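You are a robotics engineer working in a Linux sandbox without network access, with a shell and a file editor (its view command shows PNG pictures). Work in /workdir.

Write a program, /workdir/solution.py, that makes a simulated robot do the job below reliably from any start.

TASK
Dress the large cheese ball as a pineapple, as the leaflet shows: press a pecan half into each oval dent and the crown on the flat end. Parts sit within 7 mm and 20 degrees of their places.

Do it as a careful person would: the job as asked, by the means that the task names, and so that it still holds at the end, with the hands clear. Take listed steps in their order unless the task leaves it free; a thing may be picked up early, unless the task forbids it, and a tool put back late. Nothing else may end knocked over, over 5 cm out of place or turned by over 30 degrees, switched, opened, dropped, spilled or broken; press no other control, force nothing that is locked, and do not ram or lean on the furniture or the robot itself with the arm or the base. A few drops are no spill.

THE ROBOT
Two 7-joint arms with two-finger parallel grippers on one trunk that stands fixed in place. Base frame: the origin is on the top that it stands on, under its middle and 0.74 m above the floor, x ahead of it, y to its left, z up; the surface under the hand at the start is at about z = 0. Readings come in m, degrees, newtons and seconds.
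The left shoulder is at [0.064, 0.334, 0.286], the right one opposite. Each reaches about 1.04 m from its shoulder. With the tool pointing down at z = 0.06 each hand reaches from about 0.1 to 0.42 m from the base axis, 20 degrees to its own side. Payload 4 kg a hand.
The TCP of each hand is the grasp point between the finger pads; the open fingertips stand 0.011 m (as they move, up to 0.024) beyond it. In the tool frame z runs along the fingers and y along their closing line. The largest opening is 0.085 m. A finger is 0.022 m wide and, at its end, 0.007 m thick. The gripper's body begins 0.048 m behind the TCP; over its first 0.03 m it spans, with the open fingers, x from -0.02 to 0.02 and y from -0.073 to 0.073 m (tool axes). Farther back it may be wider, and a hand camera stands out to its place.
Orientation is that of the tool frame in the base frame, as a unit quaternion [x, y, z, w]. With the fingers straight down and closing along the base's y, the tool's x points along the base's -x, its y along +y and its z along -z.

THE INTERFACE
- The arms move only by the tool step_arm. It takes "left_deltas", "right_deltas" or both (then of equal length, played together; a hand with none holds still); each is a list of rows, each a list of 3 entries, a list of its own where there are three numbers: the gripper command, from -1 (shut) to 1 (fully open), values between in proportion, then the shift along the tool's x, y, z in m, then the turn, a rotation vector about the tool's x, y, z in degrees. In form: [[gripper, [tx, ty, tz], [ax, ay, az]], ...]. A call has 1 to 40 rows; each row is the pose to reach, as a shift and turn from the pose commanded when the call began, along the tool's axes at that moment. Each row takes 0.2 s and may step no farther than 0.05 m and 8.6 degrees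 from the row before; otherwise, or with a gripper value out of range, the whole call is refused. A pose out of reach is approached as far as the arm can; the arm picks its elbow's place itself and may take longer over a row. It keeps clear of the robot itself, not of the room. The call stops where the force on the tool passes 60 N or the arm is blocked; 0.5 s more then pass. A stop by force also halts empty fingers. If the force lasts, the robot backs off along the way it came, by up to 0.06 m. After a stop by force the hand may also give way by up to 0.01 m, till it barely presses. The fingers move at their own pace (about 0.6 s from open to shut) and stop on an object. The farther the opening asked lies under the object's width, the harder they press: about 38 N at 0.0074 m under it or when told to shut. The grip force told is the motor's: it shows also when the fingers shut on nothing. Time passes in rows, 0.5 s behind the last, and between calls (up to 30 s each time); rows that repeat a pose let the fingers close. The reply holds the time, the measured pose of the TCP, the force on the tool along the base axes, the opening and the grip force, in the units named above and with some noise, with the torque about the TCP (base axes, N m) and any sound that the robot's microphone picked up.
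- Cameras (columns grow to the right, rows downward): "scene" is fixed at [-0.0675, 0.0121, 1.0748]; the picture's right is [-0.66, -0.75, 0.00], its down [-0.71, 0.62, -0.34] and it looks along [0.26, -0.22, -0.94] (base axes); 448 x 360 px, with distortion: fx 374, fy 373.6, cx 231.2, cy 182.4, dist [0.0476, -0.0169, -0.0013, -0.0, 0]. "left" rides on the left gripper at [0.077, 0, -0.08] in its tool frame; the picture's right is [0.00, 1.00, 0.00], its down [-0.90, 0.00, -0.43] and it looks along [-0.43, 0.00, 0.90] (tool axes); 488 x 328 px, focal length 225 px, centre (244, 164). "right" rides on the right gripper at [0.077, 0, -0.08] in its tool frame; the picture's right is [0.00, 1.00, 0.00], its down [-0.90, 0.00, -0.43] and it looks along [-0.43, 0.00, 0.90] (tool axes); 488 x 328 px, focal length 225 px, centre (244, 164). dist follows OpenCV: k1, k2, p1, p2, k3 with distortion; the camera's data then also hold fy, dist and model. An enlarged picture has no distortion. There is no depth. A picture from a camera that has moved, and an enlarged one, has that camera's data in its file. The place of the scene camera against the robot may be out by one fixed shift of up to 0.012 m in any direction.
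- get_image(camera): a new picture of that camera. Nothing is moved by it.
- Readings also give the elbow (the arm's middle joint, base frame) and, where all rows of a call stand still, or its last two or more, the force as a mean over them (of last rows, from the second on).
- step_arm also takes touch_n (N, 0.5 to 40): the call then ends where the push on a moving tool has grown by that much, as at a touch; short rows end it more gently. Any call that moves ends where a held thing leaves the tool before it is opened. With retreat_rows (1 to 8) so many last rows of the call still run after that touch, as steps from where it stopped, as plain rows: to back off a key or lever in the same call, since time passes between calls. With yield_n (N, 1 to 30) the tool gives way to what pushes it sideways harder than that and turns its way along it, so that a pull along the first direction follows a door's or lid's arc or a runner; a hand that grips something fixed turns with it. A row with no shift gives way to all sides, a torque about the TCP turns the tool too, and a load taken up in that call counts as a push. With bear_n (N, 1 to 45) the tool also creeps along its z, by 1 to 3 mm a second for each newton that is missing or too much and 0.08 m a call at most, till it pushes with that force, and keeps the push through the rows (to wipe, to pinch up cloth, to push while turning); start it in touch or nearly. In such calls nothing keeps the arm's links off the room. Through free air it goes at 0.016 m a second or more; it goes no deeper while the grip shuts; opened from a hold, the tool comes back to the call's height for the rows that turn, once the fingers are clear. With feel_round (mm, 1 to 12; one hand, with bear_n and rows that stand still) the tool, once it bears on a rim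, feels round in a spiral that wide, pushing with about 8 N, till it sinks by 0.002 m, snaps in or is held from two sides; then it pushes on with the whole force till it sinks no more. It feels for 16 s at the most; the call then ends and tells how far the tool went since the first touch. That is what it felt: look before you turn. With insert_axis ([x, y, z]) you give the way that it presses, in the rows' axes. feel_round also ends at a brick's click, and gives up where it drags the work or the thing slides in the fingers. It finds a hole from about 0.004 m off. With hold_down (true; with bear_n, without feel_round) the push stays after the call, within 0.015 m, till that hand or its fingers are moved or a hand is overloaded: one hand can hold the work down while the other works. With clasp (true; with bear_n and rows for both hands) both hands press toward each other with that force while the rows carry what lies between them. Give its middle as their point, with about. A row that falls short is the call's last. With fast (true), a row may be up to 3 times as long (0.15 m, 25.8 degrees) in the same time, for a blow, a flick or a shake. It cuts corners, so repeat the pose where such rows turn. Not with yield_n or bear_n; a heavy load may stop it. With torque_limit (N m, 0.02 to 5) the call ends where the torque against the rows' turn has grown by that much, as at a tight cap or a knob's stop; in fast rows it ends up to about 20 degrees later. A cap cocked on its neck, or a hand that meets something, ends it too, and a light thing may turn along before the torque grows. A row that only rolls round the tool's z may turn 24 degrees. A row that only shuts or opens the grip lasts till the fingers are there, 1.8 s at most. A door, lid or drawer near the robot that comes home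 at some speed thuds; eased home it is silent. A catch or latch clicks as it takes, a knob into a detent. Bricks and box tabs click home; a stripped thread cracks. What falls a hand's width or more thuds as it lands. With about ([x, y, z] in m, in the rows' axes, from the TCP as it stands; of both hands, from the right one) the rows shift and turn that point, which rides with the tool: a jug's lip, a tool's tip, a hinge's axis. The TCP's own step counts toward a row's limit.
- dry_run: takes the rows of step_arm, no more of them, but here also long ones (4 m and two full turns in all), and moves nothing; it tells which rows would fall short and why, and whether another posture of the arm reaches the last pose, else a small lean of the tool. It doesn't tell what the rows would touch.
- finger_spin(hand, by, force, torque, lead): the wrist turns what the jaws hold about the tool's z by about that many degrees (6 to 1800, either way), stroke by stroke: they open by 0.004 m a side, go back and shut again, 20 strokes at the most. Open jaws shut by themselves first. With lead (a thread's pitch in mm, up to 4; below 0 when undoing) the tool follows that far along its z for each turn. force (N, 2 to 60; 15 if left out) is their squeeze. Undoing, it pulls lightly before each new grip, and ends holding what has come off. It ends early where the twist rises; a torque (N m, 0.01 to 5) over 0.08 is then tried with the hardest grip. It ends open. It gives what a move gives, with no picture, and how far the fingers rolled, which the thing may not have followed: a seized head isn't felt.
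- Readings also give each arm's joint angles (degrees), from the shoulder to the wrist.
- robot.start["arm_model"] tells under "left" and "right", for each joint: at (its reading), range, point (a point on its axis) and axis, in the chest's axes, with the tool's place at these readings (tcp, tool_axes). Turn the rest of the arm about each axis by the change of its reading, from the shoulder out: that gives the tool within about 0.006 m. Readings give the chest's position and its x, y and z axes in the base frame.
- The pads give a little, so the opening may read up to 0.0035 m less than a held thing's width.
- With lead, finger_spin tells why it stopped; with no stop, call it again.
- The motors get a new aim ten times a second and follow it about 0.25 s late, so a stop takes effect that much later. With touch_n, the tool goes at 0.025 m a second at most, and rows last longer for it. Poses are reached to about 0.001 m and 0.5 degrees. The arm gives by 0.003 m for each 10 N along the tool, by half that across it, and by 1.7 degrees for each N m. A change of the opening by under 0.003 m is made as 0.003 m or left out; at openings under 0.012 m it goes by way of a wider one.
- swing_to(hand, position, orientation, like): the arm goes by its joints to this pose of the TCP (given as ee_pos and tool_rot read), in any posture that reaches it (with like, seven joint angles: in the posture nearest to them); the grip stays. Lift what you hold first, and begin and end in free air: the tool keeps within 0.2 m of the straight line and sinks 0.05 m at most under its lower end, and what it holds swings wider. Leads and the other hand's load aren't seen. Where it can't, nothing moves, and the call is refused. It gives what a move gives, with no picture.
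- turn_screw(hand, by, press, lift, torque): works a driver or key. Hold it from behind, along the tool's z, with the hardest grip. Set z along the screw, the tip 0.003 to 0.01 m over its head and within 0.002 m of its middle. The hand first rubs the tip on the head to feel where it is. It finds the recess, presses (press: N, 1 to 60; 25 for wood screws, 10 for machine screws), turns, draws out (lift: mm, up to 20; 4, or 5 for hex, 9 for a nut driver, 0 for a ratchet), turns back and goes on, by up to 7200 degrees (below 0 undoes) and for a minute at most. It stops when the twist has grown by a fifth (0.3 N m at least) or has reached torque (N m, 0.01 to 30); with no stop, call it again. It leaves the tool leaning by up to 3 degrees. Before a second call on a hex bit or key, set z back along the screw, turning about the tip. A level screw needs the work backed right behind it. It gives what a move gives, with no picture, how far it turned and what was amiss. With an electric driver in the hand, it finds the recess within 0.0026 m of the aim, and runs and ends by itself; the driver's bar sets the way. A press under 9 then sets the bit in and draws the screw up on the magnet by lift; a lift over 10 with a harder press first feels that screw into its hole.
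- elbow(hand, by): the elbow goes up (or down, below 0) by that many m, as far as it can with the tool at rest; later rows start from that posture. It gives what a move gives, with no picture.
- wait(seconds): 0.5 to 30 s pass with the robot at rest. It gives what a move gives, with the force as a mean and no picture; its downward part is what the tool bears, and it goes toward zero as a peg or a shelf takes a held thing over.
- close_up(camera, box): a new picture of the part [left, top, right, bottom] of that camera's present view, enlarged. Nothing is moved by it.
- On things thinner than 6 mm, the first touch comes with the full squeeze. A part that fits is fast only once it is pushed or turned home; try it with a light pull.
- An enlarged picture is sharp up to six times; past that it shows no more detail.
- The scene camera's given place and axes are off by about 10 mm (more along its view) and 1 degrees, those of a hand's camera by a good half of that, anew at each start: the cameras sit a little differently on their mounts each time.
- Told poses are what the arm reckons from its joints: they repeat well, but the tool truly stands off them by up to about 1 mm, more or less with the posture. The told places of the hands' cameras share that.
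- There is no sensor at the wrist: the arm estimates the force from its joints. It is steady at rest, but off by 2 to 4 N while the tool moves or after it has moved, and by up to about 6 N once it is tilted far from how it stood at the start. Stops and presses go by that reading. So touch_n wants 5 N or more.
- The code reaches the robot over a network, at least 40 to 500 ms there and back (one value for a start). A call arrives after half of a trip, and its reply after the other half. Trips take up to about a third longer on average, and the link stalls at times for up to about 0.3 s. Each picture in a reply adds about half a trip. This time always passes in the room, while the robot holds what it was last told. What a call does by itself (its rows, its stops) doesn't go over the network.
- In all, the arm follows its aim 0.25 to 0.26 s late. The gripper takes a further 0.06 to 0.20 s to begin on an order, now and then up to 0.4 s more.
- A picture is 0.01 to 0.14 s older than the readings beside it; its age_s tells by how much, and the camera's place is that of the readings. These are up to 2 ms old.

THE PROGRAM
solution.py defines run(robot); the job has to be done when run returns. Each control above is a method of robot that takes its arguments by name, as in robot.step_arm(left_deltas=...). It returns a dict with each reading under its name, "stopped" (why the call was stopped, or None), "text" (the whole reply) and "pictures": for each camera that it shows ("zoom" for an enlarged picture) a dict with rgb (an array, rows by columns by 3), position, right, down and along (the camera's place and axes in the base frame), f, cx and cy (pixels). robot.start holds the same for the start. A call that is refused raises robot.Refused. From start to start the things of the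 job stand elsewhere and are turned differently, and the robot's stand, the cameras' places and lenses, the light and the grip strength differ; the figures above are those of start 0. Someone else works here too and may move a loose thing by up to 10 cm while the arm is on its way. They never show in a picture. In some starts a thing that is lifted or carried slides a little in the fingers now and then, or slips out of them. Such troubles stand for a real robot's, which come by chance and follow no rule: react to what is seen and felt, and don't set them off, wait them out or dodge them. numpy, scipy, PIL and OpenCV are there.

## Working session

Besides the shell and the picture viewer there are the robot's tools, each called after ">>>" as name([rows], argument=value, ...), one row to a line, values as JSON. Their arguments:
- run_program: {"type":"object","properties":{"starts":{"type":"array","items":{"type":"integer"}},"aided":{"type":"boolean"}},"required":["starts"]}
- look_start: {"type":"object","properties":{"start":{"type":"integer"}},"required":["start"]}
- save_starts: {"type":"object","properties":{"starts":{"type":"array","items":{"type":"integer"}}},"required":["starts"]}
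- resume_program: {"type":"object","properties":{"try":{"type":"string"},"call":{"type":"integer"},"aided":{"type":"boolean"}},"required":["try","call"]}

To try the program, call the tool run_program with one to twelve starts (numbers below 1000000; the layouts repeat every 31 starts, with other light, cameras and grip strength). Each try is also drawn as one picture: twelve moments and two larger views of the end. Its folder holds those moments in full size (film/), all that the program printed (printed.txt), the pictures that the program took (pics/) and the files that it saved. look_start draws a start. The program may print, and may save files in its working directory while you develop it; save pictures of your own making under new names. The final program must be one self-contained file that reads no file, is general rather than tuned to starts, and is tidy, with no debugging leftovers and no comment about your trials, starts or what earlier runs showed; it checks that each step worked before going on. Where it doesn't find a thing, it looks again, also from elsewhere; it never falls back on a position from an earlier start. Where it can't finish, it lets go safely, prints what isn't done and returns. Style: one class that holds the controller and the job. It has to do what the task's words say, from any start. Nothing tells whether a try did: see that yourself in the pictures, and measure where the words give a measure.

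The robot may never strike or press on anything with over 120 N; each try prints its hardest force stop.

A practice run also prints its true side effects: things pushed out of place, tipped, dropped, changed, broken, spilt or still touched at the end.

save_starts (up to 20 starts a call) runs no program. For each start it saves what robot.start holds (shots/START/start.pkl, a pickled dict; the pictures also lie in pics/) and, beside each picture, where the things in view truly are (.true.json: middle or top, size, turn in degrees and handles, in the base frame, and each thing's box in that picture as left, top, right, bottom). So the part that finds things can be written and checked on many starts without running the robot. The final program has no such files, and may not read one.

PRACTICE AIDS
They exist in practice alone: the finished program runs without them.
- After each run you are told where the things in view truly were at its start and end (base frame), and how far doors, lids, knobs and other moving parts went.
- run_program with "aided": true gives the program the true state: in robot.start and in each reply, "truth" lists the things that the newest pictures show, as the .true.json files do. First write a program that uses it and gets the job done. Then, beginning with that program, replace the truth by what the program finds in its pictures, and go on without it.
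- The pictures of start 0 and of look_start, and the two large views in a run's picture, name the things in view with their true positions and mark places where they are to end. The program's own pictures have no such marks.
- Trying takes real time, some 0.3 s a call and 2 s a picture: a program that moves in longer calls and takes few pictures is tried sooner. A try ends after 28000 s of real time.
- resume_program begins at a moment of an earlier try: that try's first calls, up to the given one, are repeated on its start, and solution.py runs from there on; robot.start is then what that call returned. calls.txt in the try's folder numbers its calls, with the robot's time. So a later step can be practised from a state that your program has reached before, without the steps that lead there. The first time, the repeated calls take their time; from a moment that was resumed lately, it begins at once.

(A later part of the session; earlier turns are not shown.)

>>> run_program(starts=[119,124,125,128,131,134,129,135,127,133], aided=true)

```text
start 119: the program ran to its end; ended at 854 s after 479 calls; force stops 0; side effects: none; picture: runs/075_start119/film.png
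truly, at the start (base frame, m): large cheese ball middle [0.272, -0.049, 0.029], turned 15.0 degrees; pecan half middle [0.429, 0.201, 0.005], turned -79.0 degrees; pecan half middle [0.319, -0.409, 0.013], turned 9.0 degrees; pecan half middle [0.491, 0.134, 0.005], turned -170.0 degrees; pecan half middle [0.417, -0.319, 0.005], turned -128.0 degrees; pecan half middle [0.272, 0.152, 0.013], turned 162.0 degrees; pecan half middle [0.36, -0.453, 0.013], turned -143.0 degrees; pecan half middle [0.384, 0.209, 0.013], turned 77.0 degrees; pecan half middle [0.551, -0.328, 0.005], turned -126.0 degrees; pecan half middle [0.179, 0.318, 0.005], turned -51.0 degrees; pecan half middle [0.47, -0.373, 0.005], turned -158.0 degrees; pecan half middle [0.512, -0.131, 0.005], turned 149.0 degrees; pecan half middle [0.391, -0.233, 0.005], turned 161.0 degrees; pecan half middle [0.345, 0.251, 0.013], turned -126.0 degrees; pecan half middle [0.47, -0.48, 0.005], turned 70.0 degrees; pineapple crown middle [0.615, -0.425, 0.05], turned -8.0 degrees
truly, at the end (base frame, m): large cheese ball middle [0.272, -0.05, 0.029], turned 15.0 degrees; pecan half middle [0.219, -0.119, 0.042], turned -171.0 degrees; pecan half middle [0.319, -0.409, 0.013], turned 9.0 degrees; pecan half middle [0.191, -0.101, 0.05], turned 10.0 degrees; pecan half middle [0.417, -0.319, 0.005], turned -128.0 degrees; pecan half middle [0.272, 0.152, 0.013], turned 162.0 degrees; pecan half middle [0.275, -0.077, 0.056], turned -162.0 degrees; pecan half middle [0.384, 0.209, 0.013], turned 77.0 degrees; pecan half middle [0.138, 0.157, 0.005], turned 136.0 degrees; pecan half middle [0.14, 0.079, 0.005], turned 0.0 degrees; pecan half middle [0.233, -0.088, 0.057], turned 14.0 degrees; pecan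 half middle [0.512, -0.131, 0.005], turned 149.0 degrees; pecan half middle [0.391, -0.233, 0.005], turned 161.0 degrees; pecan half middle [0.426, -0.157, 0.005], turned 141.0 degrees; pecan half middle [0.3, -0.24, 0.005], turned 134.0 degrees; pineapple crown middle [0.615, -0.425, 0.05], turned -8.0 degrees

start 124: the program ran to its end; ended at 1018 s after 638 calls; force stops 0; side effects: none; picture: runs/075_start124/film.png
truly, at the start (base frame, m): large cheese ball middle [0.361, -0.223, 0.029], turned -92.0 degrees; pecan half middle [0.399, -0.002, 0.005], turned -148.0 degrees; pecan half middle [0.337, -0.458, 0.013], turned 23.0 degrees; pecan half middle [0.371, 0.065, 0.009], turned -85.0 degrees; pecan half middle [0.166, -0.213, 0.005], turned -157.0 degrees; pecan half middle [0.448, 0.013, 0.005], turned 107.0 degrees; pecan half middle [0.503, -0.594, 0.005], turned -155.0 degrees; pecan half middle [0.415, 0.065, 0.005], turned 32.0 degrees; pecan half middle [0.504, -0.276, 0.005], turned -28.0 degrees; pecan half middle [0.359, 0.248, 0.005], turned 56.0 degrees; pecan half middle [0.127, -0.407, 0.005], turned -128.0 degrees; pecan half middle [0.5, -0.023, 0.005], turned 40.0 degrees; pecan half middle [0.188, -0.536, 0.005], turned -35.0 degrees; pecan half middle [0.188, -0.01, 0.005], turned 31.0 degrees; pecan half middle [0.37, -0.524, 0.013], turned -26.0 degrees; pineapple crown middle [0.498, -0.497, 0.05], turned 180.0 degrees
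truly, at the end (base frame, m): large cheese ball middle [0.363, -0.222, 0.029], turned -92.0 degrees; pecan half middle [0.399, -0.002, 0.005], turned -148.0 degrees; pecan half middle [0.337, -0.458, 0.013], turned 23.0 degrees; pecan half middle [0.214, -0.085, 0.005], turned -29.0 degrees; pecan half middle [0.166, -0.213, 0.005], turned -157.0 degrees; pecan half middle [0.14, -0.12, 0.005], turned 45.0 degrees; pecan half middle [0.417, -0.196, 0.045], turned -93.0 degrees; pecan half middle [0.392, -0.131, 0.051], turned 93.0 degrees; pecan half middle [0.504, -0.276, 0.005], turned -28.0 degrees; pecan half middle [0.45, -0.167, 0.015], turned 115.0 degrees; pecan half middle [0.127, -0.407, 0.005], turned -128.0 degrees; pecan half middle [0.5, -0.023, 0.005], turned 40.0 degrees; pecan half middle [0.39, -0.218, 0.056], turned -94.0 degrees; pecan half middle [0.067, -0.162, 0.005], turned -89.0 degrees; pineapple crown middle [0.498, -0.497, 0.05], turned 180.0 degrees; leaflet middle [0.636, -0.21, 0.133], turned -90.0 degrees

start 125: the program ran to its end; ended at 912 s after 623 calls; force stops 0; side effects: none; picture: runs/075_start125/film.png
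truly, at the start (base frame, m): large cheese ball middle [0.375, -0.21, 0.029], turned -90.0 degrees; pecan half middle [0.158, -0.129, 0.005], turned 64.0 degrees; pecan half middle [0.193, -0.576, 0.005], turned 174.0 degrees; pecan half middle [0.495, 0.14, 0.005], turned 52.0 degrees; pecan half middle [0.572, -0.474, 0.005], turned -88.0 degrees; pecan half middle [0.213, -0.121, 0.005], turned -14.0 degrees; pecan half middle [0.309, -0.706, 0.005], turned -74.0 degrees; pecan half middle [0.261, 0.075, 0.013], turned 71.0 degrees; pecan half middle [0.188, -0.253, 0.005], turned -95.0 degrees; pecan half middle [0.322, 0.073, 0.013], turned 143.0 degrees; pecan half middle [0.499, -0.104, 0.005], turned 82.0 degrees; pecan half middle [0.468, -0.607, 0.005], turned -30.0 degrees; pecan half middle [0.428, 0.24, 0.005], turned -180.0 degrees; pecan half middle [0.356, -0.555, 0.013], turned -49.0 degrees; pineapple crown middle [0.473, -0.508, 0.05], turned -117.0 degrees; leaflet middle [0.624, -0.215, 0.133], turned -91.0 degrees
truly, at the end (base frame, m): large cheese ball middle [0.377, -0.209, 0.029], turned -90.0 degrees; pecan half middle [0.158, -0.129, 0.005], turned 64.0 degrees; pecan half middle [0.429, -0.139, 0.042], turned 96.0 degrees; pecan half middle [0.5, 0.121, 0.005], turned 43.0 degrees; pecan half middle [0.404, -0.205, 0.056], turned -92.0 degrees; pecan half middle [0.213, -0.121, 0.005], turned -14.0 degrees; pecan half middle [0.43, -0.183, 0.045], turned 88.0 degrees; pecan half middle [0.58, 0.121, 0.005], turned 1.0 degrees; pecan half middle [0.188, -0.253, 0.005], turned -95.0 degrees; pecan half middle [0.322, 0.073, 0.013], turned 143.0 degrees; pecan half middle [0.178, -0.369, 0.005], turned 1.0 degrees; pecan half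 middle [0.499, -0.104, 0.005], turned 82.0 degrees; pecan half middle [0.405, -0.119, 0.051], turned 95.0 degrees; pecan half middle [0.403, -0.161, 0.058], turned -89.0 degrees; pecan half middle [0.419, 0.04, 0.005], turned 137.0 degrees; pineapple crown middle [0.473, -0.508, 0.05], turned -117.0 degrees

start 128: the program ran to its end; ended at 688 s after 395 calls; force stops 0; side effects: none; picture: runs/075_start128/film.png
truly, at the start (base frame, m): large cheese ball middle [0.342, -0.123, 0.029], turned -47.0 degrees; pecan half middle [0.225, 0.085, 0.005], turned 131.0 degrees; pecan half middle [0.096, 0.058, 0.013], turned -114.0 degrees; pecan half middle [0.504, -0.332, 0.013], turned 100.0 degrees; pecan half middle [0.195, 0.04, 0.005], turned -127.0 degrees; pecan half middle [0.565, -0.264, 0.013], turned -6.0 degrees; pecan half middle [0.165, 0.153, 0.013], turned -135.0 degrees; pecan half middle [0.45, -0.437, 0.005], turned -66.0 degrees; pecan half middle [0.006, 0.192, 0.01], turned -88.0 degrees; pecan half middle [0.589, -0.538, 0.005], turned -128.0 degrees; pecan half middle [0.054, 0.212, 0.013], turned 128.0 degrees; pecan half middle [0.309, -0.297, 0.005], turned -33.0 degrees; pecan half middle [0.407, 0.032, 0.005], turned -28.0 degrees; pecan half middle [0.565, -0.119, 0.005], turned -38.0 degrees; pineapple crown middle [0.682, -0.275, 0.05], turned -26.0 degrees; leaflet middle [0.531, 0.096, 0.133], turned -44.0 degrees
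truly, at the end (base frame, m): large cheese ball middle [0.341, -0.124, 0.029], turned -47.0 degrees; pecan half middle [0.284, -0.141, 0.045], turned 135.0 degrees; pecan half middle [0.713, -0.087, 0.005], turned 35.0 degrees; pecan half middle [0.096, 0.058, 0.013], turned -114.0 degrees; pecan half middle [0.504, -0.332, 0.013], turned 100.0 degrees; pecan half middle [0.255, -0.11, 0.042], turned 128.0 degrees; pecan half middle [0.565, -0.264, 0.013], turned -6.0 degrees; pecan half middle [0.165, 0.153, 0.013], turned -135.0 degrees; pecan half middle [0.45, -0.437, 0.005], turned -66.0 degrees; pecan half middle [0.258, -0.076, 0.05], turned 128.0 degrees; pecan half middle [0.318, -0.139, 0.056], turned -45.0 degrees; pecan half middle [0.194, -0.253, 0.005], turned -45.0 degrees; pecan half middle [0.309, -0.297, 0.005], turned -33.0 degrees; pecan half middle [0.407, 0.032, 0.005], turned -28.0 degrees; pecan half middle [0.565, -0.119, 0.005], turned -38.0 degrees; pecan board middle [0.082, 0.127, 0.004], turned -44.0 degrees

start 131: the program ran to its end; ended at 1032 s after 619 calls; force stops 0; side effects: none; picture: runs/075_start131/film.png
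truly, at the start (base frame, m): large cheese ball middle [0.349, -0.163, 0.029], turned -92.0 degrees; pecan half middle [0.276, 0.054, 0.005], turned -166.0 degrees; pecan half middle [0.305, -0.439, 0.013], turned 132.0 degrees; pecan half middle [0.216, 0.265, 0.011], turned 68.0 degrees; pecan half middle [0.375, 0.169, 0.005], turned -169.0 degrees; pecan half middle [0.202, -0.298, 0.005], turned -137.0 degrees; pecan half middle [0.122, -0.088, 0.005], turned 76.0 degrees; pecan half middle [0.436, 0.052, 0.005], turned 96.0 degrees; pecan half middle [0.342, -0.532, 0.013], turned -66.0 degrees; pecan half middle [0.229, 0.18, 0.013], turned 70.0 degrees; pecan half middle [0.271, 0.253, 0.013], turned 171.0 degrees; pecan half middle [0.426, -0.458, 0.005], turned 149.0 degrees; pineapple crown middle [0.446, -0.564, 0.05], turned -98.0 degrees; leaflet middle [0.586, -0.045, 0.133], turned -92.0 degrees; pecan board middle [0.29, -0.48, 0.004], turned -90.0 degrees
truly, at the end (base frame, m): large cheese ball middle [0.348, -0.163, 0.029], turned -92.0 degrees; pecan half middle [0.276, 0.054, 0.005], turned -166.0 degrees; pecan half middle [0.305, -0.439, 0.013], turned 132.0 degrees; pecan half middle [0.185, -0.159, 0.005], turned 176.0 degrees; pecan half middle [0.115, -0.519, 0.005], turned 35.0 degrees; pecan half middle [0.378, 0.122, 0.005], turned 46.0 degrees; pecan half middle [0.322, -0.157, 0.056], turned -89.0 degrees; pecan half middle [0.324, -0.071, 0.051], turned 84.0 degrees; pecan half middle [0.179, -0.079, 0.005], turned -138.0 degrees; pecan half middle [0.342, -0.532, 0.013], turned -66.0 degrees; pecan half middle [0.229, 0.18, 0.013], turned 70.0 degrees; pecan half middle [0.179, 0.0, 0.005], turned -135.0 degrees; pecan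 half middle [0.18, -0.24, 0.005], turned -87.0 degrees; pecan half middle [0.426, -0.458, 0.005], turned 149.0 degrees; pineapple crown middle [0.446, -0.564, 0.05], turned -98.0 degrees; pecan board middle [0.239, 0.166, 0.004], turned -91.0 degrees

start 134: the program ran to its end; ended at 1022 s after 560 calls; force stops 0; side effects: none; picture: runs/075_start134/film.png
truly, at the start (base frame, m): large cheese ball middle [0.361, -0.084, 0.029], turned -46.0 degrees; pecan half middle [0.708, -0.132, 0.005], turned 125.0 degrees; pecan half middle [0.284, -0.23, 0.005], turned -95.0 degrees; pecan half middle [0.321, -0.49, 0.005], turned 110.0 degrees; pecan half middle [0.277, 0.179, 0.005], turned -38.0 degrees; pecan half middle [0.37, -0.469, 0.005], turned 127.0 degrees; pecan half middle [0.13, -0.156, 0.005], turned 63.0 degrees; pecan half middle [0.612, -0.461, 0.009], turned 50.0 degrees; pecan half middle [0.082, -0.04, 0.005], turned 146.0 degrees; pecan half middle [0.731, -0.286, 0.005], turned -161.0 degrees; pecan half middle [0.05, 0.181, 0.013], turned 160.0 degrees; pecan half middle [0.594, -0.308, 0.013], turned -15.0 degrees; pecan half middle [0.15, 0.032, 0.013], turned -5.0 degrees; pecan half middle [0.236, -0.37, 0.005], turned -71.0 degrees; pineapple crown middle [0.617, -0.234, 0.05], turned -167.0 degrees; leaflet middle [0.524, 0.064, 0.133], turned -46.0 degrees
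truly, at the end (base frame, m): large cheese ball middle [0.361, -0.083, 0.029], turned -46.0 degrees; pecan half middle [0.18, -0.231, 0.005], turned 90.0 degrees; pecan half middle [0.708, -0.132, 0.005], turned 125.0 degrees; pecan half middle [0.284, -0.23, 0.005], turned -95.0 degrees; pecan half middle [0.318, 0.001, 0.051], turned 139.0 degrees; pecan half middle [0.418, 0.015, 0.012], turned 46.0 degrees; pecan half middle [0.377, -0.062, 0.056], turned 131.0 degrees; pecan half middle [0.13, -0.156, 0.005], turned 63.0 degrees; pecan half middle [0.335, -0.319, 0.005], turned 93.0 degrees; pecan half middle [0.082, -0.04, 0.005], turned 146.0 degrees; pecan half middle [0.731, -0.286, 0.005], turned -161.0 degrees; pecan half middle [0.352, 0.002, 0.043], turned 140.0 degrees; pecan half middle [0.594, -0.308, 0.013], turned -15.0 degrees; pecan half middle [0.349, -0.028, 0.057], turned -45.0 degrees; pecan half middle [0.236, -0.37, 0.005], turned -71.0 degrees; pineapple crown middle [0.617, -0.234, 0.05], turned -167.0 degrees

start 129: the program ran to its end; ended at 994 s after 641 calls; force stops 0; side effects: none; picture: runs/075_start129/film.png
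truly, at the start (base frame, m): large cheese ball middle [0.191, 0.047, 0.029], turned -88.0 degrees; pecan half middle [0.397, 0.115, 0.005], turned 16.0 degrees; pecan half middle [0.275, -0.314, 0.013], turned 171.0 degrees; pecan half middle [0.317, 0.323, 0.013], turned -179.0 degrees; pecan half middle [0.315, -0.233, 0.009], turned 11.0 degrees; pecan half middle [0.27, 0.48, 0.013], turned 152.0 degrees; pecan half middle [0.374, -0.342, 0.005], turned 9.0 degrees; pecan half middle [0.398, 0.067, 0.005], turned -23.0 degrees; pecan half middle [0.357, -0.045, 0.005], turned -118.0 degrees; pecan half middle [0.233, 0.443, 0.013], turned 178.0 degrees; pecan half middle [0.395, -0.11, 0.005], turned 6.0 degrees; pecan half middle [0.348, 0.18, 0.005], turned -99.0 degrees; pecan half middle [0.174, -0.291, 0.013], turned 14.0 degrees; pecan half middle [0.315, 0.438, 0.013], turned 1.0 degrees; pecan half middle [0.382, -0.226, 0.005], turned 88.0 degrees; pineapple crown middle [0.265, -0.459, 0.05], turned 65.0 degrees
truly, at the end (base frame, m): large cheese ball middle [0.195, 0.048, 0.029], turned -88.0 degrees; pecan half middle [0.397, 0.115, 0.005], turned 16.0 degrees; pecan half middle [0.279, -0.131, 0.005], turned -105.0 degrees; pecan half middle [0.22, 0.054, 0.056], turned -90.0 degrees; pecan half middle [0.217, 0.142, 0.05], turned 97.0 degrees; pecan half middle [0.246, 0.075, 0.045], turned 91.0 degrees; pecan half middle [-0.021, 0.159, 0.005], turned 136.0 degrees; pecan half middle [0.398, 0.067, 0.005], turned -23.0 degrees; pecan half middle [0.357, -0.045, 0.005], turned -118.0 degrees; pecan half middle [0.233, 0.443, 0.013], turned 178.0 degrees; pecan half middle [0.217, 0.095, 0.058], turned 92.0 degrees; pecan half middle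 [0.348, 0.18, 0.005], turned -99.0 degrees; pecan half middle [0.174, -0.291, 0.013], turned 14.0 degrees; pecan half middle [0.244, 0.119, 0.043], turned 98.0 degrees; pecan half middle [0.382, -0.226, 0.005], turned 88.0 degrees; pineapple crown middle [0.265, -0.459, 0.05], turned 65.0 degrees

start 135: the program ran to its end; ended at 989 s after 683 calls; force stops 0; side effects: none; picture: runs/075_start135/film.png
truly, at the start (base frame, m): large cheese ball middle [0.383, -0.127, 0.029], turned -90.0 degrees; pecan half middle [0.218, -0.129, 0.005], turned -164.0 degrees; pecan half middle [0.208, -0.21, 0.005], turned 5.0 degrees; pecan half middle [0.196, 0.012, 0.005], turned 155.0 degrees; pecan half middle [0.279, -0.506, 0.009], turned 179.0 degrees; pecan half middle [0.33, 0.183, 0.013], turned 165.0 degrees; pecan half middle [0.508, -0.397, 0.005], turned 84.0 degrees; pecan half middle [0.253, -0.562, 0.005], turned 102.0 degrees; pecan half middle [0.142, -0.028, 0.005], turned -149.0 degrees; pecan half middle [0.173, -0.457, 0.005], turned -59.0 degrees; pecan half middle [0.342, 0.231, 0.013], turned -134.0 degrees; pecan half middle [0.512, -0.34, 0.005], turned -101.0 degrees; pecan half middle [0.482, 0.172, 0.005], turned -146.0 degrees; pecan half middle [0.337, -0.463, 0.013], turned 4.0 degrees; pineapple crown middle [0.591, -0.397, 0.05], turned 101.0 degrees; leaflet middle [0.61, -0.087, 0.133], turned -92.0 degrees
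truly, at the end (base frame, m): large cheese ball middle [0.381, -0.127, 0.029], turned -90.0 degrees; pecan half middle [0.218, -0.129, 0.005], turned -164.0 degrees; pecan half middle [0.256, -0.32, 0.005], turned 99.0 degrees; pecan half middle [0.216, 0.003, 0.005], turned -136.0 degrees; pecan half middle [0.279, -0.506, 0.009], turned 179.0 degrees; pecan half middle [0.354, -0.122, 0.056], turned 92.0 degrees; pecan half middle [0.508, -0.397, 0.005], turned 84.0 degrees; pecan half middle [0.356, -0.078, 0.058], turned 89.0 degrees; pecan half middle [0.225, -0.243, 0.005], turned 169.0 degrees; pecan half middle [0.173, -0.457, 0.005], turned -59.0 degrees; pecan half middle [0.329, -0.057, 0.042], turned 84.0 degrees; pecan half middle [0.512, -0.34, 0.005], turned -101.0 degrees; pecan half middle [0.354, -0.034, 0.05], turned 85.0 degrees; pecan half middle [0.337, -0.463, 0.013], turned 4.0 degrees; pineapple crown middle [0.591, -0.397, 0.05], turned 101.0 degrees; pecan board middle [0.337, 0.213, 0.004], turned -92.0 degrees

start 127: the program ran to its end; ended at 892 s after 547 calls; force stops 0; side effects: none; picture: runs/075_start127/film.png
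truly, at the start (base frame, m): large cheese ball middle [0.275, -0.21, 0.029], turned -90.0 degrees; pecan half middle [0.127, -0.085, 0.005], turned -48.0 degrees; pecan half middle [0.297, -0.562, 0.013], turned 124.0 degrees; pecan half middle [0.144, 0.249, 0.009], turned 103.0 degrees; pecan half middle [0.227, -0.501, 0.013], turned 154.0 degrees; pecan half middle [0.187, 0.232, 0.013], turned -48.0 degrees; pecan half middle [-0.001, -0.396, 0.005], turned -12.0 degrees; pecan half middle [0.419, 0.07, 0.005], turned -153.0 degrees; pecan half middle [0.119, -0.27, 0.005], turned -87.0 degrees; pecan half middle [0.161, 0.043, 0.009], turned 0.0 degrees; pecan half middle [0.315, 0.008, 0.005], turned -7.0 degrees; pecan half middle [0.405, -0.422, 0.005], turned 156.0 degrees; pecan half middle [0.47, 0.063, 0.005], turned 96.0 degrees; pecan half middle [0.41, -0.233, 0.005], turned 31.0 degrees; pineapple crown middle [0.498, -0.555, 0.05], turned -20.0 degrees; leaflet middle [0.544, -0.21, 0.133], turned -91.0 degrees
truly, at the end (base frame, m): large cheese ball middle [0.276, -0.21, 0.029], turned -90.0 degrees; pecan half middle [0.127, -0.085, 0.005], turned -48.0 degrees; pecan half middle [0.303, -0.12, 0.051], turned 94.0 degrees; pecan half middle [0.063, -0.162, 0.005], turned -139.0 degrees; pecan half middle [0.227, -0.501, 0.013], turned 154.0 degrees; pecan half middle [0.328, -0.183, 0.046], turned -92.0 degrees; pecan half middle [-0.001, -0.396, 0.005], turned -12.0 degrees; pecan half middle [0.302, -0.163, 0.058], turned 91.0 degrees; pecan half middle [0.119, -0.27, 0.005], turned -87.0 degrees; pecan half middle [0.161, 0.043, 0.009], turned 0.0 degrees; pecan half middle [0.328, -0.14, 0.042], turned 96.0 degrees; pecan half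 middle [0.315, 0.008, 0.005], turned -7.0 degrees; pecan half middle [0.405, -0.422, 0.005], turned 156.0 degrees; pecan half middle [0.303, -0.205, 0.056], turned 88.0 degrees; pecan half middle [0.41, -0.233, 0.005], turned 31.0 degrees; pineapple crown middle [0.498, -0.555, 0.05], turned -20.0 degrees

start 133: the program ran to its end; ended at 909 s after 524 calls; force stops 0; side effects: none; picture: runs/075_start133/film.png
truly, at the start (base frame, m): large cheese ball middle [0.275, -0.21, 0.029], turned -90.0 degrees; pecan half middle [0.113, -0.148, 0.005], turned 123.0 degrees; pecan half middle [0.058, -0.533, 0.005], turned -80.0 degrees; pecan half middle [0.119, -0.202, 0.005], turned 125.0 degrees; pecan half middle [0.258, -0.618, 0.011], turned -137.0 degrees; pecan half middle [0.344, 0.048, 0.005], turned 76.0 degrees; pecan half middle [0.132, -0.577, 0.005], turned 143.0 degrees; pecan half middle [0.079, 0.191, 0.005], turned -92.0 degrees; pecan half middle [-0.02, -0.307, 0.005], turned -64.0 degrees; pecan half middle [0.051, -0.152, 0.005], turned 89.0 degrees; pecan half middle [0.289, -0.681, 0.005], turned 25.0 degrees; pecan half middle [0.249, 0.06, 0.013], turned -146.0 degrees; pecan half middle [0.047, -0.205, 0.005], turned 161.0 degrees; pecan half middle [0.462, 0.037, 0.005], turned 8.0 degrees; pecan half middle [0.184, -0.452, 0.013], turned 79.0 degrees; pineapple crown middle [0.391, -0.575, 0.05], turned 20.0 degrees
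truly, at the end (base frame, m): large cheese ball middle [0.276, -0.21, 0.029], turned -90.0 degrees; pecan half middle [0.113, -0.148, 0.005], turned 123.0 degrees; pecan half middle [0.058, -0.533, 0.005], turned -80.0 degrees; pecan half middle [0.119, -0.202, 0.005], turned 125.0 degrees; pecan half middle [0.302, -0.119, 0.051], turned -85.0 degrees; pecan half middle [0.344, 0.048, 0.005], turned 76.0 degrees; pecan half middle [0.132, -0.577, 0.005], turned 143.0 degrees; pecan half middle [0.38, 0.137, 0.005], turned 72.0 degrees; pecan half middle [-0.02, -0.307, 0.005], turned -64.0 degrees; pecan half middle [0.051, -0.152, 0.005], turned 89.0 degrees; pecan half middle [0.328, -0.139, 0.042], turned 96.0 degrees; pecan half middle [-0.054, -0.234, 0.005], turned -41.0 degrees; pecan half middle [0.047, -0.205, 0.005], turned 161.0 degrees; pecan half middle [0.302, -0.205, 0.056], turned -92.0 degrees; pecan half middle [0.184, -0.452, 0.013], turned 79.0 degrees; leaflet middle [0.518, -0.246, 0.133], turned -93.0 degrees
```

```bash
cd /workdir && cat src_072/*.py > solution.py && for s in 119 124 125 128 131 134 129 135 127 133; do echo "== $s"; grep -E "DROPPED|TRIAL|Setback|take|END|LOOK|Trace" runs/075_start$s/log.txt | awk '/DROPPED/{f=1} f' | cut -c1-110 | grep -v "cost 0.0 gap 0.0060"; done
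```

```text
== 119
[419 c225 p58] DROPPED 7 [ -3. -14.   0.] yaw -12 tilt 30
[424 c230 p61] take right cost 1.4 gap 0.0050 w 0.0306 tilt 21 clear 0.057 
[523 c287 p71] TRIAL 7 True tries 2 t 104
[562 c308 p77] DROPPED 5 [-22. -29.  -6.] yaw -5 tilt 39
[573 c315 p81] take right cost 3.3 gap 0.0060 w 0.0303 tilt 0 clear 0.041 
[615 c336 p86] take right cost 2.1 gap 0.0060 w 0.0304 tilt 12 clear 0.025 
[730 c397 p96] TRIAL 5 True tries 3 t 168
Setback: no setup grip.
Setback: no setup grip.
Setback: no setup grip.
Setback: no setup grip.
[810 c453 p132] LOOK {7, 9, 11, 13}
Setback: a pecan has left its place.
[852 c479 p146] END {7, 9, 13}
== 124
[439 c267 p71] DROPPED 6 [-23.  29.  -5.] yaw 1 tilt 35
[447 c273 p74] take right cost 0.8 gap 0.0060 w 0.0184 tilt 0 clear 0.038 
Setback: it is not where it was seen.
[555 c345 p91] TRIAL 6 True tries 3 t 116
[609 c379 p105] DROPPED 4 [ 0. 16.  1.] yaw -16 tilt 16
[617 c386 p109] take left cost 5.2 gap 0.0020 w 0.0182 tilt 59 clear 0.024 
[722 c449 p120] TRIAL 4 True tries 2 t 113
Setback: no setup grip.
[746 c469 p132] take left cost 0.8 gap 0.0035 w 0.0181 tilt 17 clear 0.058 
[767 c483 p135] DROPPED 4 [ 0. 17.  1.] yaw -16 tilt 16
[776 c490 p139] take right cost 1.5 gap 0.0050 w 0.0307 tilt 26 clear 0.056 
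[820 c514 p144] take right cost 1.6 gap 0.0060 w 0.0304 tilt 0 clear 0.038 
[870 c538 p149] take right cost 1.5 gap 0.0060 w 0.0306 tilt 4 clear 0.023 
[984 c607 p163] TRIAL 4 True tries 5 t 217
[989 c612 p166] take right cost 0.8 gap 0.0035 w 0.0181 tilt 17 clear 0.057 
[1007 c626 p169] DROPPED 4 [19. 30. -5.] yaw -2 tilt 35
[1007 c626 p169] TRIAL 4 False tries 0 t 0
[1007 c626 p169] LOOK {6, 8, 10, 12}
Setback: a pecan has left its place.
[1017 c638 p177] END {6, 8, 10}
== 125
[326 c219 p56] DROPPED 6 [-3. 13. -0.] yaw 8 tilt 18
[331 c224 p59] take right cost 1.6 gap 0.0050 w 0.0303 tilt 25 clear 0.038 
[421 c286 p69] TRIAL 6 True tries 2 t 96
[449 c305 p75] DROPPED 4 [-2. 16.  1.] yaw -0 tilt 16
Setback: no grip fits the pecan.
Setback: something lies in the dent.
[542 c361 p97] take right cost 3.3 gap 0.0020 w 0.0306 tilt 32 clear 0.023 
[662 c433 p107] TRIAL 4 True tries 4 t 213
[670 c440 p111] take left cost 1.2 gap 0.0020 w 0.0181 tilt 17 clear 0.058 
[688 c454 p114] DROPPED 4 [-2. 17.  1.] yaw -2 tilt 31
[696 c461 p118] take left cost 3.1 gap 0.0050 w 0.0182 tilt 42 clear 0.056 
[775 c518 p128] TRIAL 4 True tries 2 t 86
[782 c525 p132] take left cost 0.8 gap 0.0035 w 0.0181 tilt 17 clear 0.058 
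[800 c539 p135] DROPPED 4 [ 0. 18.  1.] yaw -12 tilt 35
[808 c546 p139] take left cost 3.1 gap 0.0050 w 0.0182 tilt 45 clear 0.050 
[889 c604 p150] TRIAL 4 True tries 2 t 89
[889 c604 p150] LOOK {4, 6, 8, 10, 12}
[912 c623 p160] END {4, 6, 8, 10, 12}
== 128
[483 c268 p63] DROPPED 7 [-21. -28.  -5.] yaw -0 tilt 35
[503 c278 p67] take right cost 1.4 gap 0.0060 w 0.0307 tilt 12 clear 0.027 
[592 c337 p77] TRIAL 7 True tries 2 t 110
[616 c353 p86] take right cost 4.3 gap 0.0060 w 0.0181 tilt 65 clear 0.008 
Setback: swing refused: it found no way there; nothing moved.
[666 c377 p90] LOOK {9, 11, 13, 7}
[687 c394 p98] END {9, 11, 13, 7}
== 131
[430 c253 p71] DROPPED 7 [ -3. -13.   1.] yaw -10 tilt 18
[437 c258 p74] take left cost 1.2 gap 0.0050 w 0.0306 tilt 25 clear 0.057 
[529 c319 p84] TRIAL 7 True tries 2 t 98
[569 c340 p90] DROPPED 5 [  0. -16.   0.] yaw 12 tilt 16
[574 c345 p93] take right cost 3.9 gap 0.0050 w 0.0182 tilt 58 clear 0.023 
[673 c404 p104] TRIAL 5 True tries 2 t 104
[679 c409 p107] take right cost 1.2 gap 0.0020 w 0.0181 tilt 17 clear 0.057 
[700 c423 p110] DROPPED 5 [  1. -18.   3.] yaw 2 tilt 14
[713 c431 p114] take right cost 2.9 gap 0.0050 w 0.0184 tilt 44 clear 0.054 
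[814 c492 p125] TRIAL 5 True tries 2 t 114
[820 c497 p128] take right cost 1.2 gap 0.0020 w 0.0181 tilt 17 clear 0.057 
[840 c511 p131] DROPPED 5 [ -3. -18.   1.] yaw -1 tilt 24
[854 c519 p135] take right cost 4.3 gap 0.0020 w 0.0182 tilt 42 clear 0.053 
Setback: the fingers met something.
[898 c546 p147] take right cost 1.9 gap 0.0030 w 0.0306 tilt 6 clear 0.034 
[937 c567 p152] take right cost 1.1 gap 0.0050 w 0.0182 tilt 30 clear 0.058 
[975 c589 p157] take right cost 0.7 gap 0.0060 w 0.0306 tilt 0 clear 0.038 
[1003 c602 p158] TRIAL 5 False tries 4 t 163
[1003 c602 p158] LOOK {7, 9, 11, 13}
Setback: a pecan has left its place.
Setback: a pecan has left its place.
[1031 c619 p166] END {7, 9}
== 134
[456 c227 p55] DROPPED 6 [-1. 15.  0.] yaw 8 tilt 18
[463 c232 p58] take right cost 1.9 gap 0.0050 w 0.0303 tilt 21 clear 0.022 
[567 c293 p68] TRIAL 6 True tries 2 t 111
[615 c323 p80] DROPPED 4 [-20.  29.  -5.] yaw 5 tilt 39
[624 c329 p83] take right cost 3.2 gap 0.0060 w 0.0306 tilt 12 clear 0.026 
Setback: the fingers met something.
[662 c353 p93] take right cost 1.5 gap 0.0060 w 0.0306 tilt 6 clear 0.025 
[756 c409 p103] TRIAL 4 True tries 3 t 140
[767 c416 p107] take right cost 0.8 gap 0.0035 w 0.0181 tilt 17 clear 0.058 
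[790 c430 p110] DROPPED 4 [-20.  30.  -4.] yaw 5 tilt 39
[799 c436 p113] take right cost 1.1 gap 0.0060 w 0.0306 tilt 6 clear 0.022 
[841 c457 p117] take right cost 4.3 gap 0.0060 w 0.0181 tilt 65 clear 0.008 
[975 c530 p133] TRIAL 4 True tries 5 t 185
Setback: it slipped out of the fingers.
[1004 c546 p138] LOOK {6, 8, 10, 12}
Setback: a pecan has left its place.
[1020 c560 p146] END {6, 8, 12}
== 129
[388 c243 p60] DROPPED 6 [-4. 14.  1.] yaw 5 tilt 18
[393 c248 p63] take right cost 1.6 gap 0.0050 w 0.0306 tilt 20 clear 0.058 
Setback: it slipped out of the fingers.
[550 c337 p83] TRIAL 6 True tries 5 t 162
[609 c369 p95] DROPPED 4 [ 1. 18.  1.] yaw -11 tilt 35
[617 c376 p99] take left cost 4.6 gap 0.0020 w 0.0303 tilt 33 clear 0.057 
[707 c436 p109] TRIAL 4 True tries 2 t 98
[718 c444 p113] take left cost 0.8 gap 0.0035 w 0.0181 tilt 17 clear 0.058 
[741 c459 p116] DROPPED 4 [ 0. 18.  1.] yaw -11 tilt 35
[750 c466 p120] take left cost 3.1 gap 0.0050 w 0.0182 tilt 34 clear 0.056 
[841 c529 p134] TRIAL 4 True tries 3 t 100
[853 c537 p138] take left cost 0.8 gap 0.0035 w 0.0181 tilt 17 clear 0.058 
[874 c551 p141] DROPPED 4 [ 1. 18.  1.] yaw -13 tilt 31
[884 c558 p145] take left cost 3.8 gap 0.0050 w 0.0183 tilt 58 clear 0.046 
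[970 c616 p158] TRIAL 4 True tries 3 t 96
[970 c616 p158] LOOK {4, 6, 8, 10, 12}
Setback: a pecan has left its place.
[993 c640 p174] END {4, 6, 10, 12}
== 135
[311 c210 p57] DROPPED 7 [ -4. -12.   0.] yaw -6 tilt 18
[316 c215 p60] take left cost 1.2 gap 0.0050 w 0.0306 tilt 25 clear 0.057 
[393 c271 p70] TRIAL 7 True tries 2 t 82
[427 c296 p79] DROPPED 5 [-22. -30.  -5.] yaw -5 tilt 39
[475 c327 p86] take left cost 0.7 gap 0.0060 w 0.0306 tilt 0 clear 0.039 
Setback: its shape is not seen clearly.
Setback: its shape is not seen clearly.
[612 c421 p116] TRIAL 5 True tries 5 t 185
[639 c442 p123] DROPPED 5 [-22. -30.  -5.] yaw -4 tilt 39
Setback: its shape is not seen clearly.
[667 c462 p131] take right cost 0.9 gap 0.0060 w 0.0306 tilt 6 clear 0.033 
[695 c480 p135] take right cost 1.1 gap 0.0060 w 0.0306 tilt 6 clear 0.032 
[786 c539 p145] TRIAL 5 True tries 4 t 146
[792 c546 p149] take right cost 0.8 gap 0.0035 w 0.0181 tilt 17 clear 0.058 
[811 c560 p152] DROPPED 5 [-22. -31.  -5.] yaw -4 tilt 39
[835 c572 p156] take left cost 1.6 gap 0.0060 w 0.0184 tilt 0 clear 0.039 
[865 c590 p160] take left cost 4.3 gap 0.0060 w 0.0181 tilt 65 clear 0.008 
[957 c656 p173] TRIAL 5 True tries 4 t 147
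[957 c656 p173] LOOK {5, 7, 9, 11, 13}
Setback: a pecan has left its place.
[988 c683 p189] END {5, 7, 9, 13}
== 127
[387 c219 p52] DROPPED 6 [-21.  27.  -5.] yaw 0 tilt 35
[393 c224 p55] take right cost 1.1 gap 0.0060 w 0.0183 tilt 0 clear 0.040 
[488 c283 p65] TRIAL 6 True tries 2 t 101
[520 c302 p71] DROPPED 4 [-2. 17.  3.] yaw 0 tilt 6
[530 c309 p75] take right cost 3.2 gap 0.0050 w 0.0182 tilt 35 clear 0.055 
[625 c368 p86] TRIAL 4 True tries 2 t 106
[632 c373 p89] take right cost 0.8 gap 0.0035 w 0.0181 tilt 17 clear 0.057 
[653 c387 p92] DROPPED 4 [-2. 16.  1.] yaw 1 tilt 16
[660 c392 p95] take right cost 4.5 gap 0.0020 w 0.0306 tilt 20 clear 0.058 
[751 c449 p105] TRIAL 4 True tries 2 t 97
[757 c454 p108] take right cost 0.8 gap 0.0035 w 0.0181 tilt 17 clear 0.057 
[778 c468 p111] DROPPED 4 [ 0. 18.  3.] yaw 1 tilt 11
[788 c475 p115] take right cost 3.6 gap 0.0020 w 0.0306 tilt 26 clear 0.055 
[877 c532 p125] TRIAL 4 True tries 2 t 99
[877 c532 p125] LOOK {4, 6, 8, 10, 12}
[890 c547 p135] END {4, 6, 8, 10, 12}
== 133
[435 c248 p61] DROPPED 6 [-5. 13.  1.] yaw 5 tilt 18
[440 c253 p64] take right cost 1.7 gap 0.0050 w 0.0306 tilt 25 clear 0.036 
[526 c311 p74] TRIAL 6 True tries 2 t 91
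[604 c352 p89] DROPPED 4 [-23.  29.  -5.] yaw 5 tilt 39
[692 c406 p99] take right cost 2.3 gap 0.0060 w 0.0301 tilt 6 clear 0.032 
[731 c430 p104] take right cost 4.2 gap 0.0060 w 0.0297 tilt 0 clear 0.037 
[772 c452 p109] take right cost 1.5 gap 0.0060 w 0.0306 tilt 1 clear 0.065 
[821 c476 p113] take left cost 4.3 gap 0.0060 w 0.0181 tilt 65 clear 0.008 
[871 c497 p114] TRIAL 4 False tries 6 t 267
[871 c497 p114] LOOK {8, 10, 12, 6}
Setback: a pecan has left its place.
[908 c523 p128] END {8, 12, 6}
```

```bash
cd /workdir && cat src/*.py > solution.py && rm -rf src_076 && cp -r src src_076 && md5sum solution.py && diff <(cat src_072/*.py) solution.py; awk 'length>120{print FNR}' solution.py; python3 -m pyflakes solution.py 2>&1 | head; python3 - <<'EOF'
import ast,re
s=open('/workdir/solution.py').read(); t=ast.parse(s)
c=[n for n in t.body if isinstance(n,ast.ClassDef)]
print([x.name for x in c])
for f in c[-1].body:
    if isinstance(f,ast.FunctionDef) and len(re.findall(r'\b'+f.name+r'\b',s))<2: print('unused',f.name)
print(re.findall(r'open\(|pickle|truth|import .*',s))
EOF
```

```text
220470be18d8af72f390c03fb18b3eae  solution.py
1086a1087,1101
>     @staticmethod
>     def cut_neck(mask, outline, per_mm):
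>         """Cut through the patch with this outline by the shortest way from one of its notches."""
>         around = cv2.GaussianBlur(mask.astype(np.float32), (0, 0), 2 * per_mm, borderType=cv2.BORDER_CONSTANT)
>         hollow = around[outline[:, 1], outline[:, 0]] - 0.5
>         notches = np.flatnonzero(hollow > 0.08)[:, None]
>         steps, chords = np.abs(np.arange(len(outline)) - notches), outline - outline[notches]
>         cost = np.linalg.norm(chords, axis=-1) / per_mm - 20 * (hollow + hollow[notches])
>         cost[np.minimum(steps, len(outline) - steps) < 35 * per_mm] = np.inf
>         for between in (outline[notches] + chords // part for part in (2, 4)):
>             cost[mask[between[..., 1], between[..., 0]] == 0] = np.inf
>         if (cost < 20).any():
>             notch, other = np.unravel_index(cost.argmin(), cost.shape)
>             cv2.line(mask, outline[notches[notch, 0]].tolist(), outline[other].tolist(), 0, 2)
> 
1088c1103
<         """The nut-coloured patches, those of touching pecans cut apart at their waist."""
---
>         """The nut-coloured patches, those of touching pecans cut apart."""
1090,1099c1105,1108
<         for outline in self.outlines(mask):
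<             hull = cv2.convexHull(outline)
<             if cv2.contourArea(hull) > 600 * per_mm ** 2:
<                 depth = np.array([cv2.pointPolygonTest(hull, point, True) for point in outline.astype(float)])
<                 first = depth.argmax()
<                 steps = np.abs(np.arange(len(outline)) - first)
<                 far = np.minimum(steps, len(outline) - steps) > 40 * per_mm
<                 if far.any() and depth[first] > 2 * per_mm:
<                     second = np.where(far, np.linalg.norm(outline - outline[first], axis=1), np.inf).argmin()
<                     cv2.line(mask, outline[first].tolist(), outline[second].tolist(), 0, 2)
---
>         for _ in range(3):
>             for outline in self.outlines(mask):
>                 if cv2.contourArea(cv2.convexHull(outline)) > 600 * per_mm ** 2:
>                     self.cut_neck(mask, outline, per_mm)
1220a1230,1231
>         if solid is PECAN and self.lies_on_ball(near):  # seen at a slant, it would overlap its neighbours
>             normal, lean = self.unit(UP + 3 * self.outward(near)), 32
1223c1234
<             hand = self.look_at(near, distance, self.hands, earlier, normal=normal, lean=lean)
---
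>             hand = self.look_at(near, distance, self.hands, earlier, min(35, lean - 2), normal=normal, lean=lean)
1281c1292,1293
<         level = self.upright(self.outward(place) if self.lies_on_ball(place) else UP)
---
>         on_ball = self.lies_on_ball(place)
>         level = self.upright(self.outward(place) if on_ball else UP)
1286c1298
<         for yaw, pitch, gap in product(range(0, 180, 10), PITCHES, (0.006, 0.003)):
---
>         for yaw, pitch, gap in product(range(0, 180, 10), PITCHES, (0.005, 0.002) if on_ball else (0.006, 0.003)):
1362c1374
<         margin = -0.004 if self.lies_on_ball(place) else 0.003
---
>         on_ball, off_ball = self.lies_on_ball(place), self.to_ball(points)
1364c1376
<         if not self.over_platter(np.r_[points, closed]) or self.to_ball(points).min() < margin:
---
>         if not self.over_platter(np.r_[points, closed]) or off_ball.min() < (-0.004 if on_ball else 0.003):
1371c1383,1384
<         empty, raised = points[:, 2] > place[2] + 0.018, points[:, 2] > BOARD_HEIGHT + 0.0008
---
>         empty = off_ball > 0.011 if on_ball else points[:, 2] > place[2] + 0.018  # higher than other pecans reach
>         raised = points[:, 2] > BOARD_HEIGHT + 0.0008
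1409a1423,1426
>         if thing["solid"] is PECAN and self.lies_on_ball(place) and self.platter_stands(view):
>             core = place + 0.7 * self.oval(PECAN[0], 12) @ axes.T  # its outline may run into those of its neighbours
>             if (self.sample(view, view["kinds"], core) == NUT).mean() > 0.8:
>                 return place, axes
1925c1942,1943
<         self.crowned, self.deadline = False, self.state["t"] + TIME_FOR_CROWN
---
>         self.deadline = self.state["t"] + TIME_FOR_CROWN
>         self.crowned &= not self.has_time()  # it is looked at anew while there is time
python3.13: No module named pyflakes
['Setback', 'PineappleDresser']
unused __init__
['import product', 'import cv2', 'import numpy as np', 'import binary_fill_holes, distance_transform_edt, gaussian_filter, map_coordinates', 'import least_squares', 'import Rotation']
```

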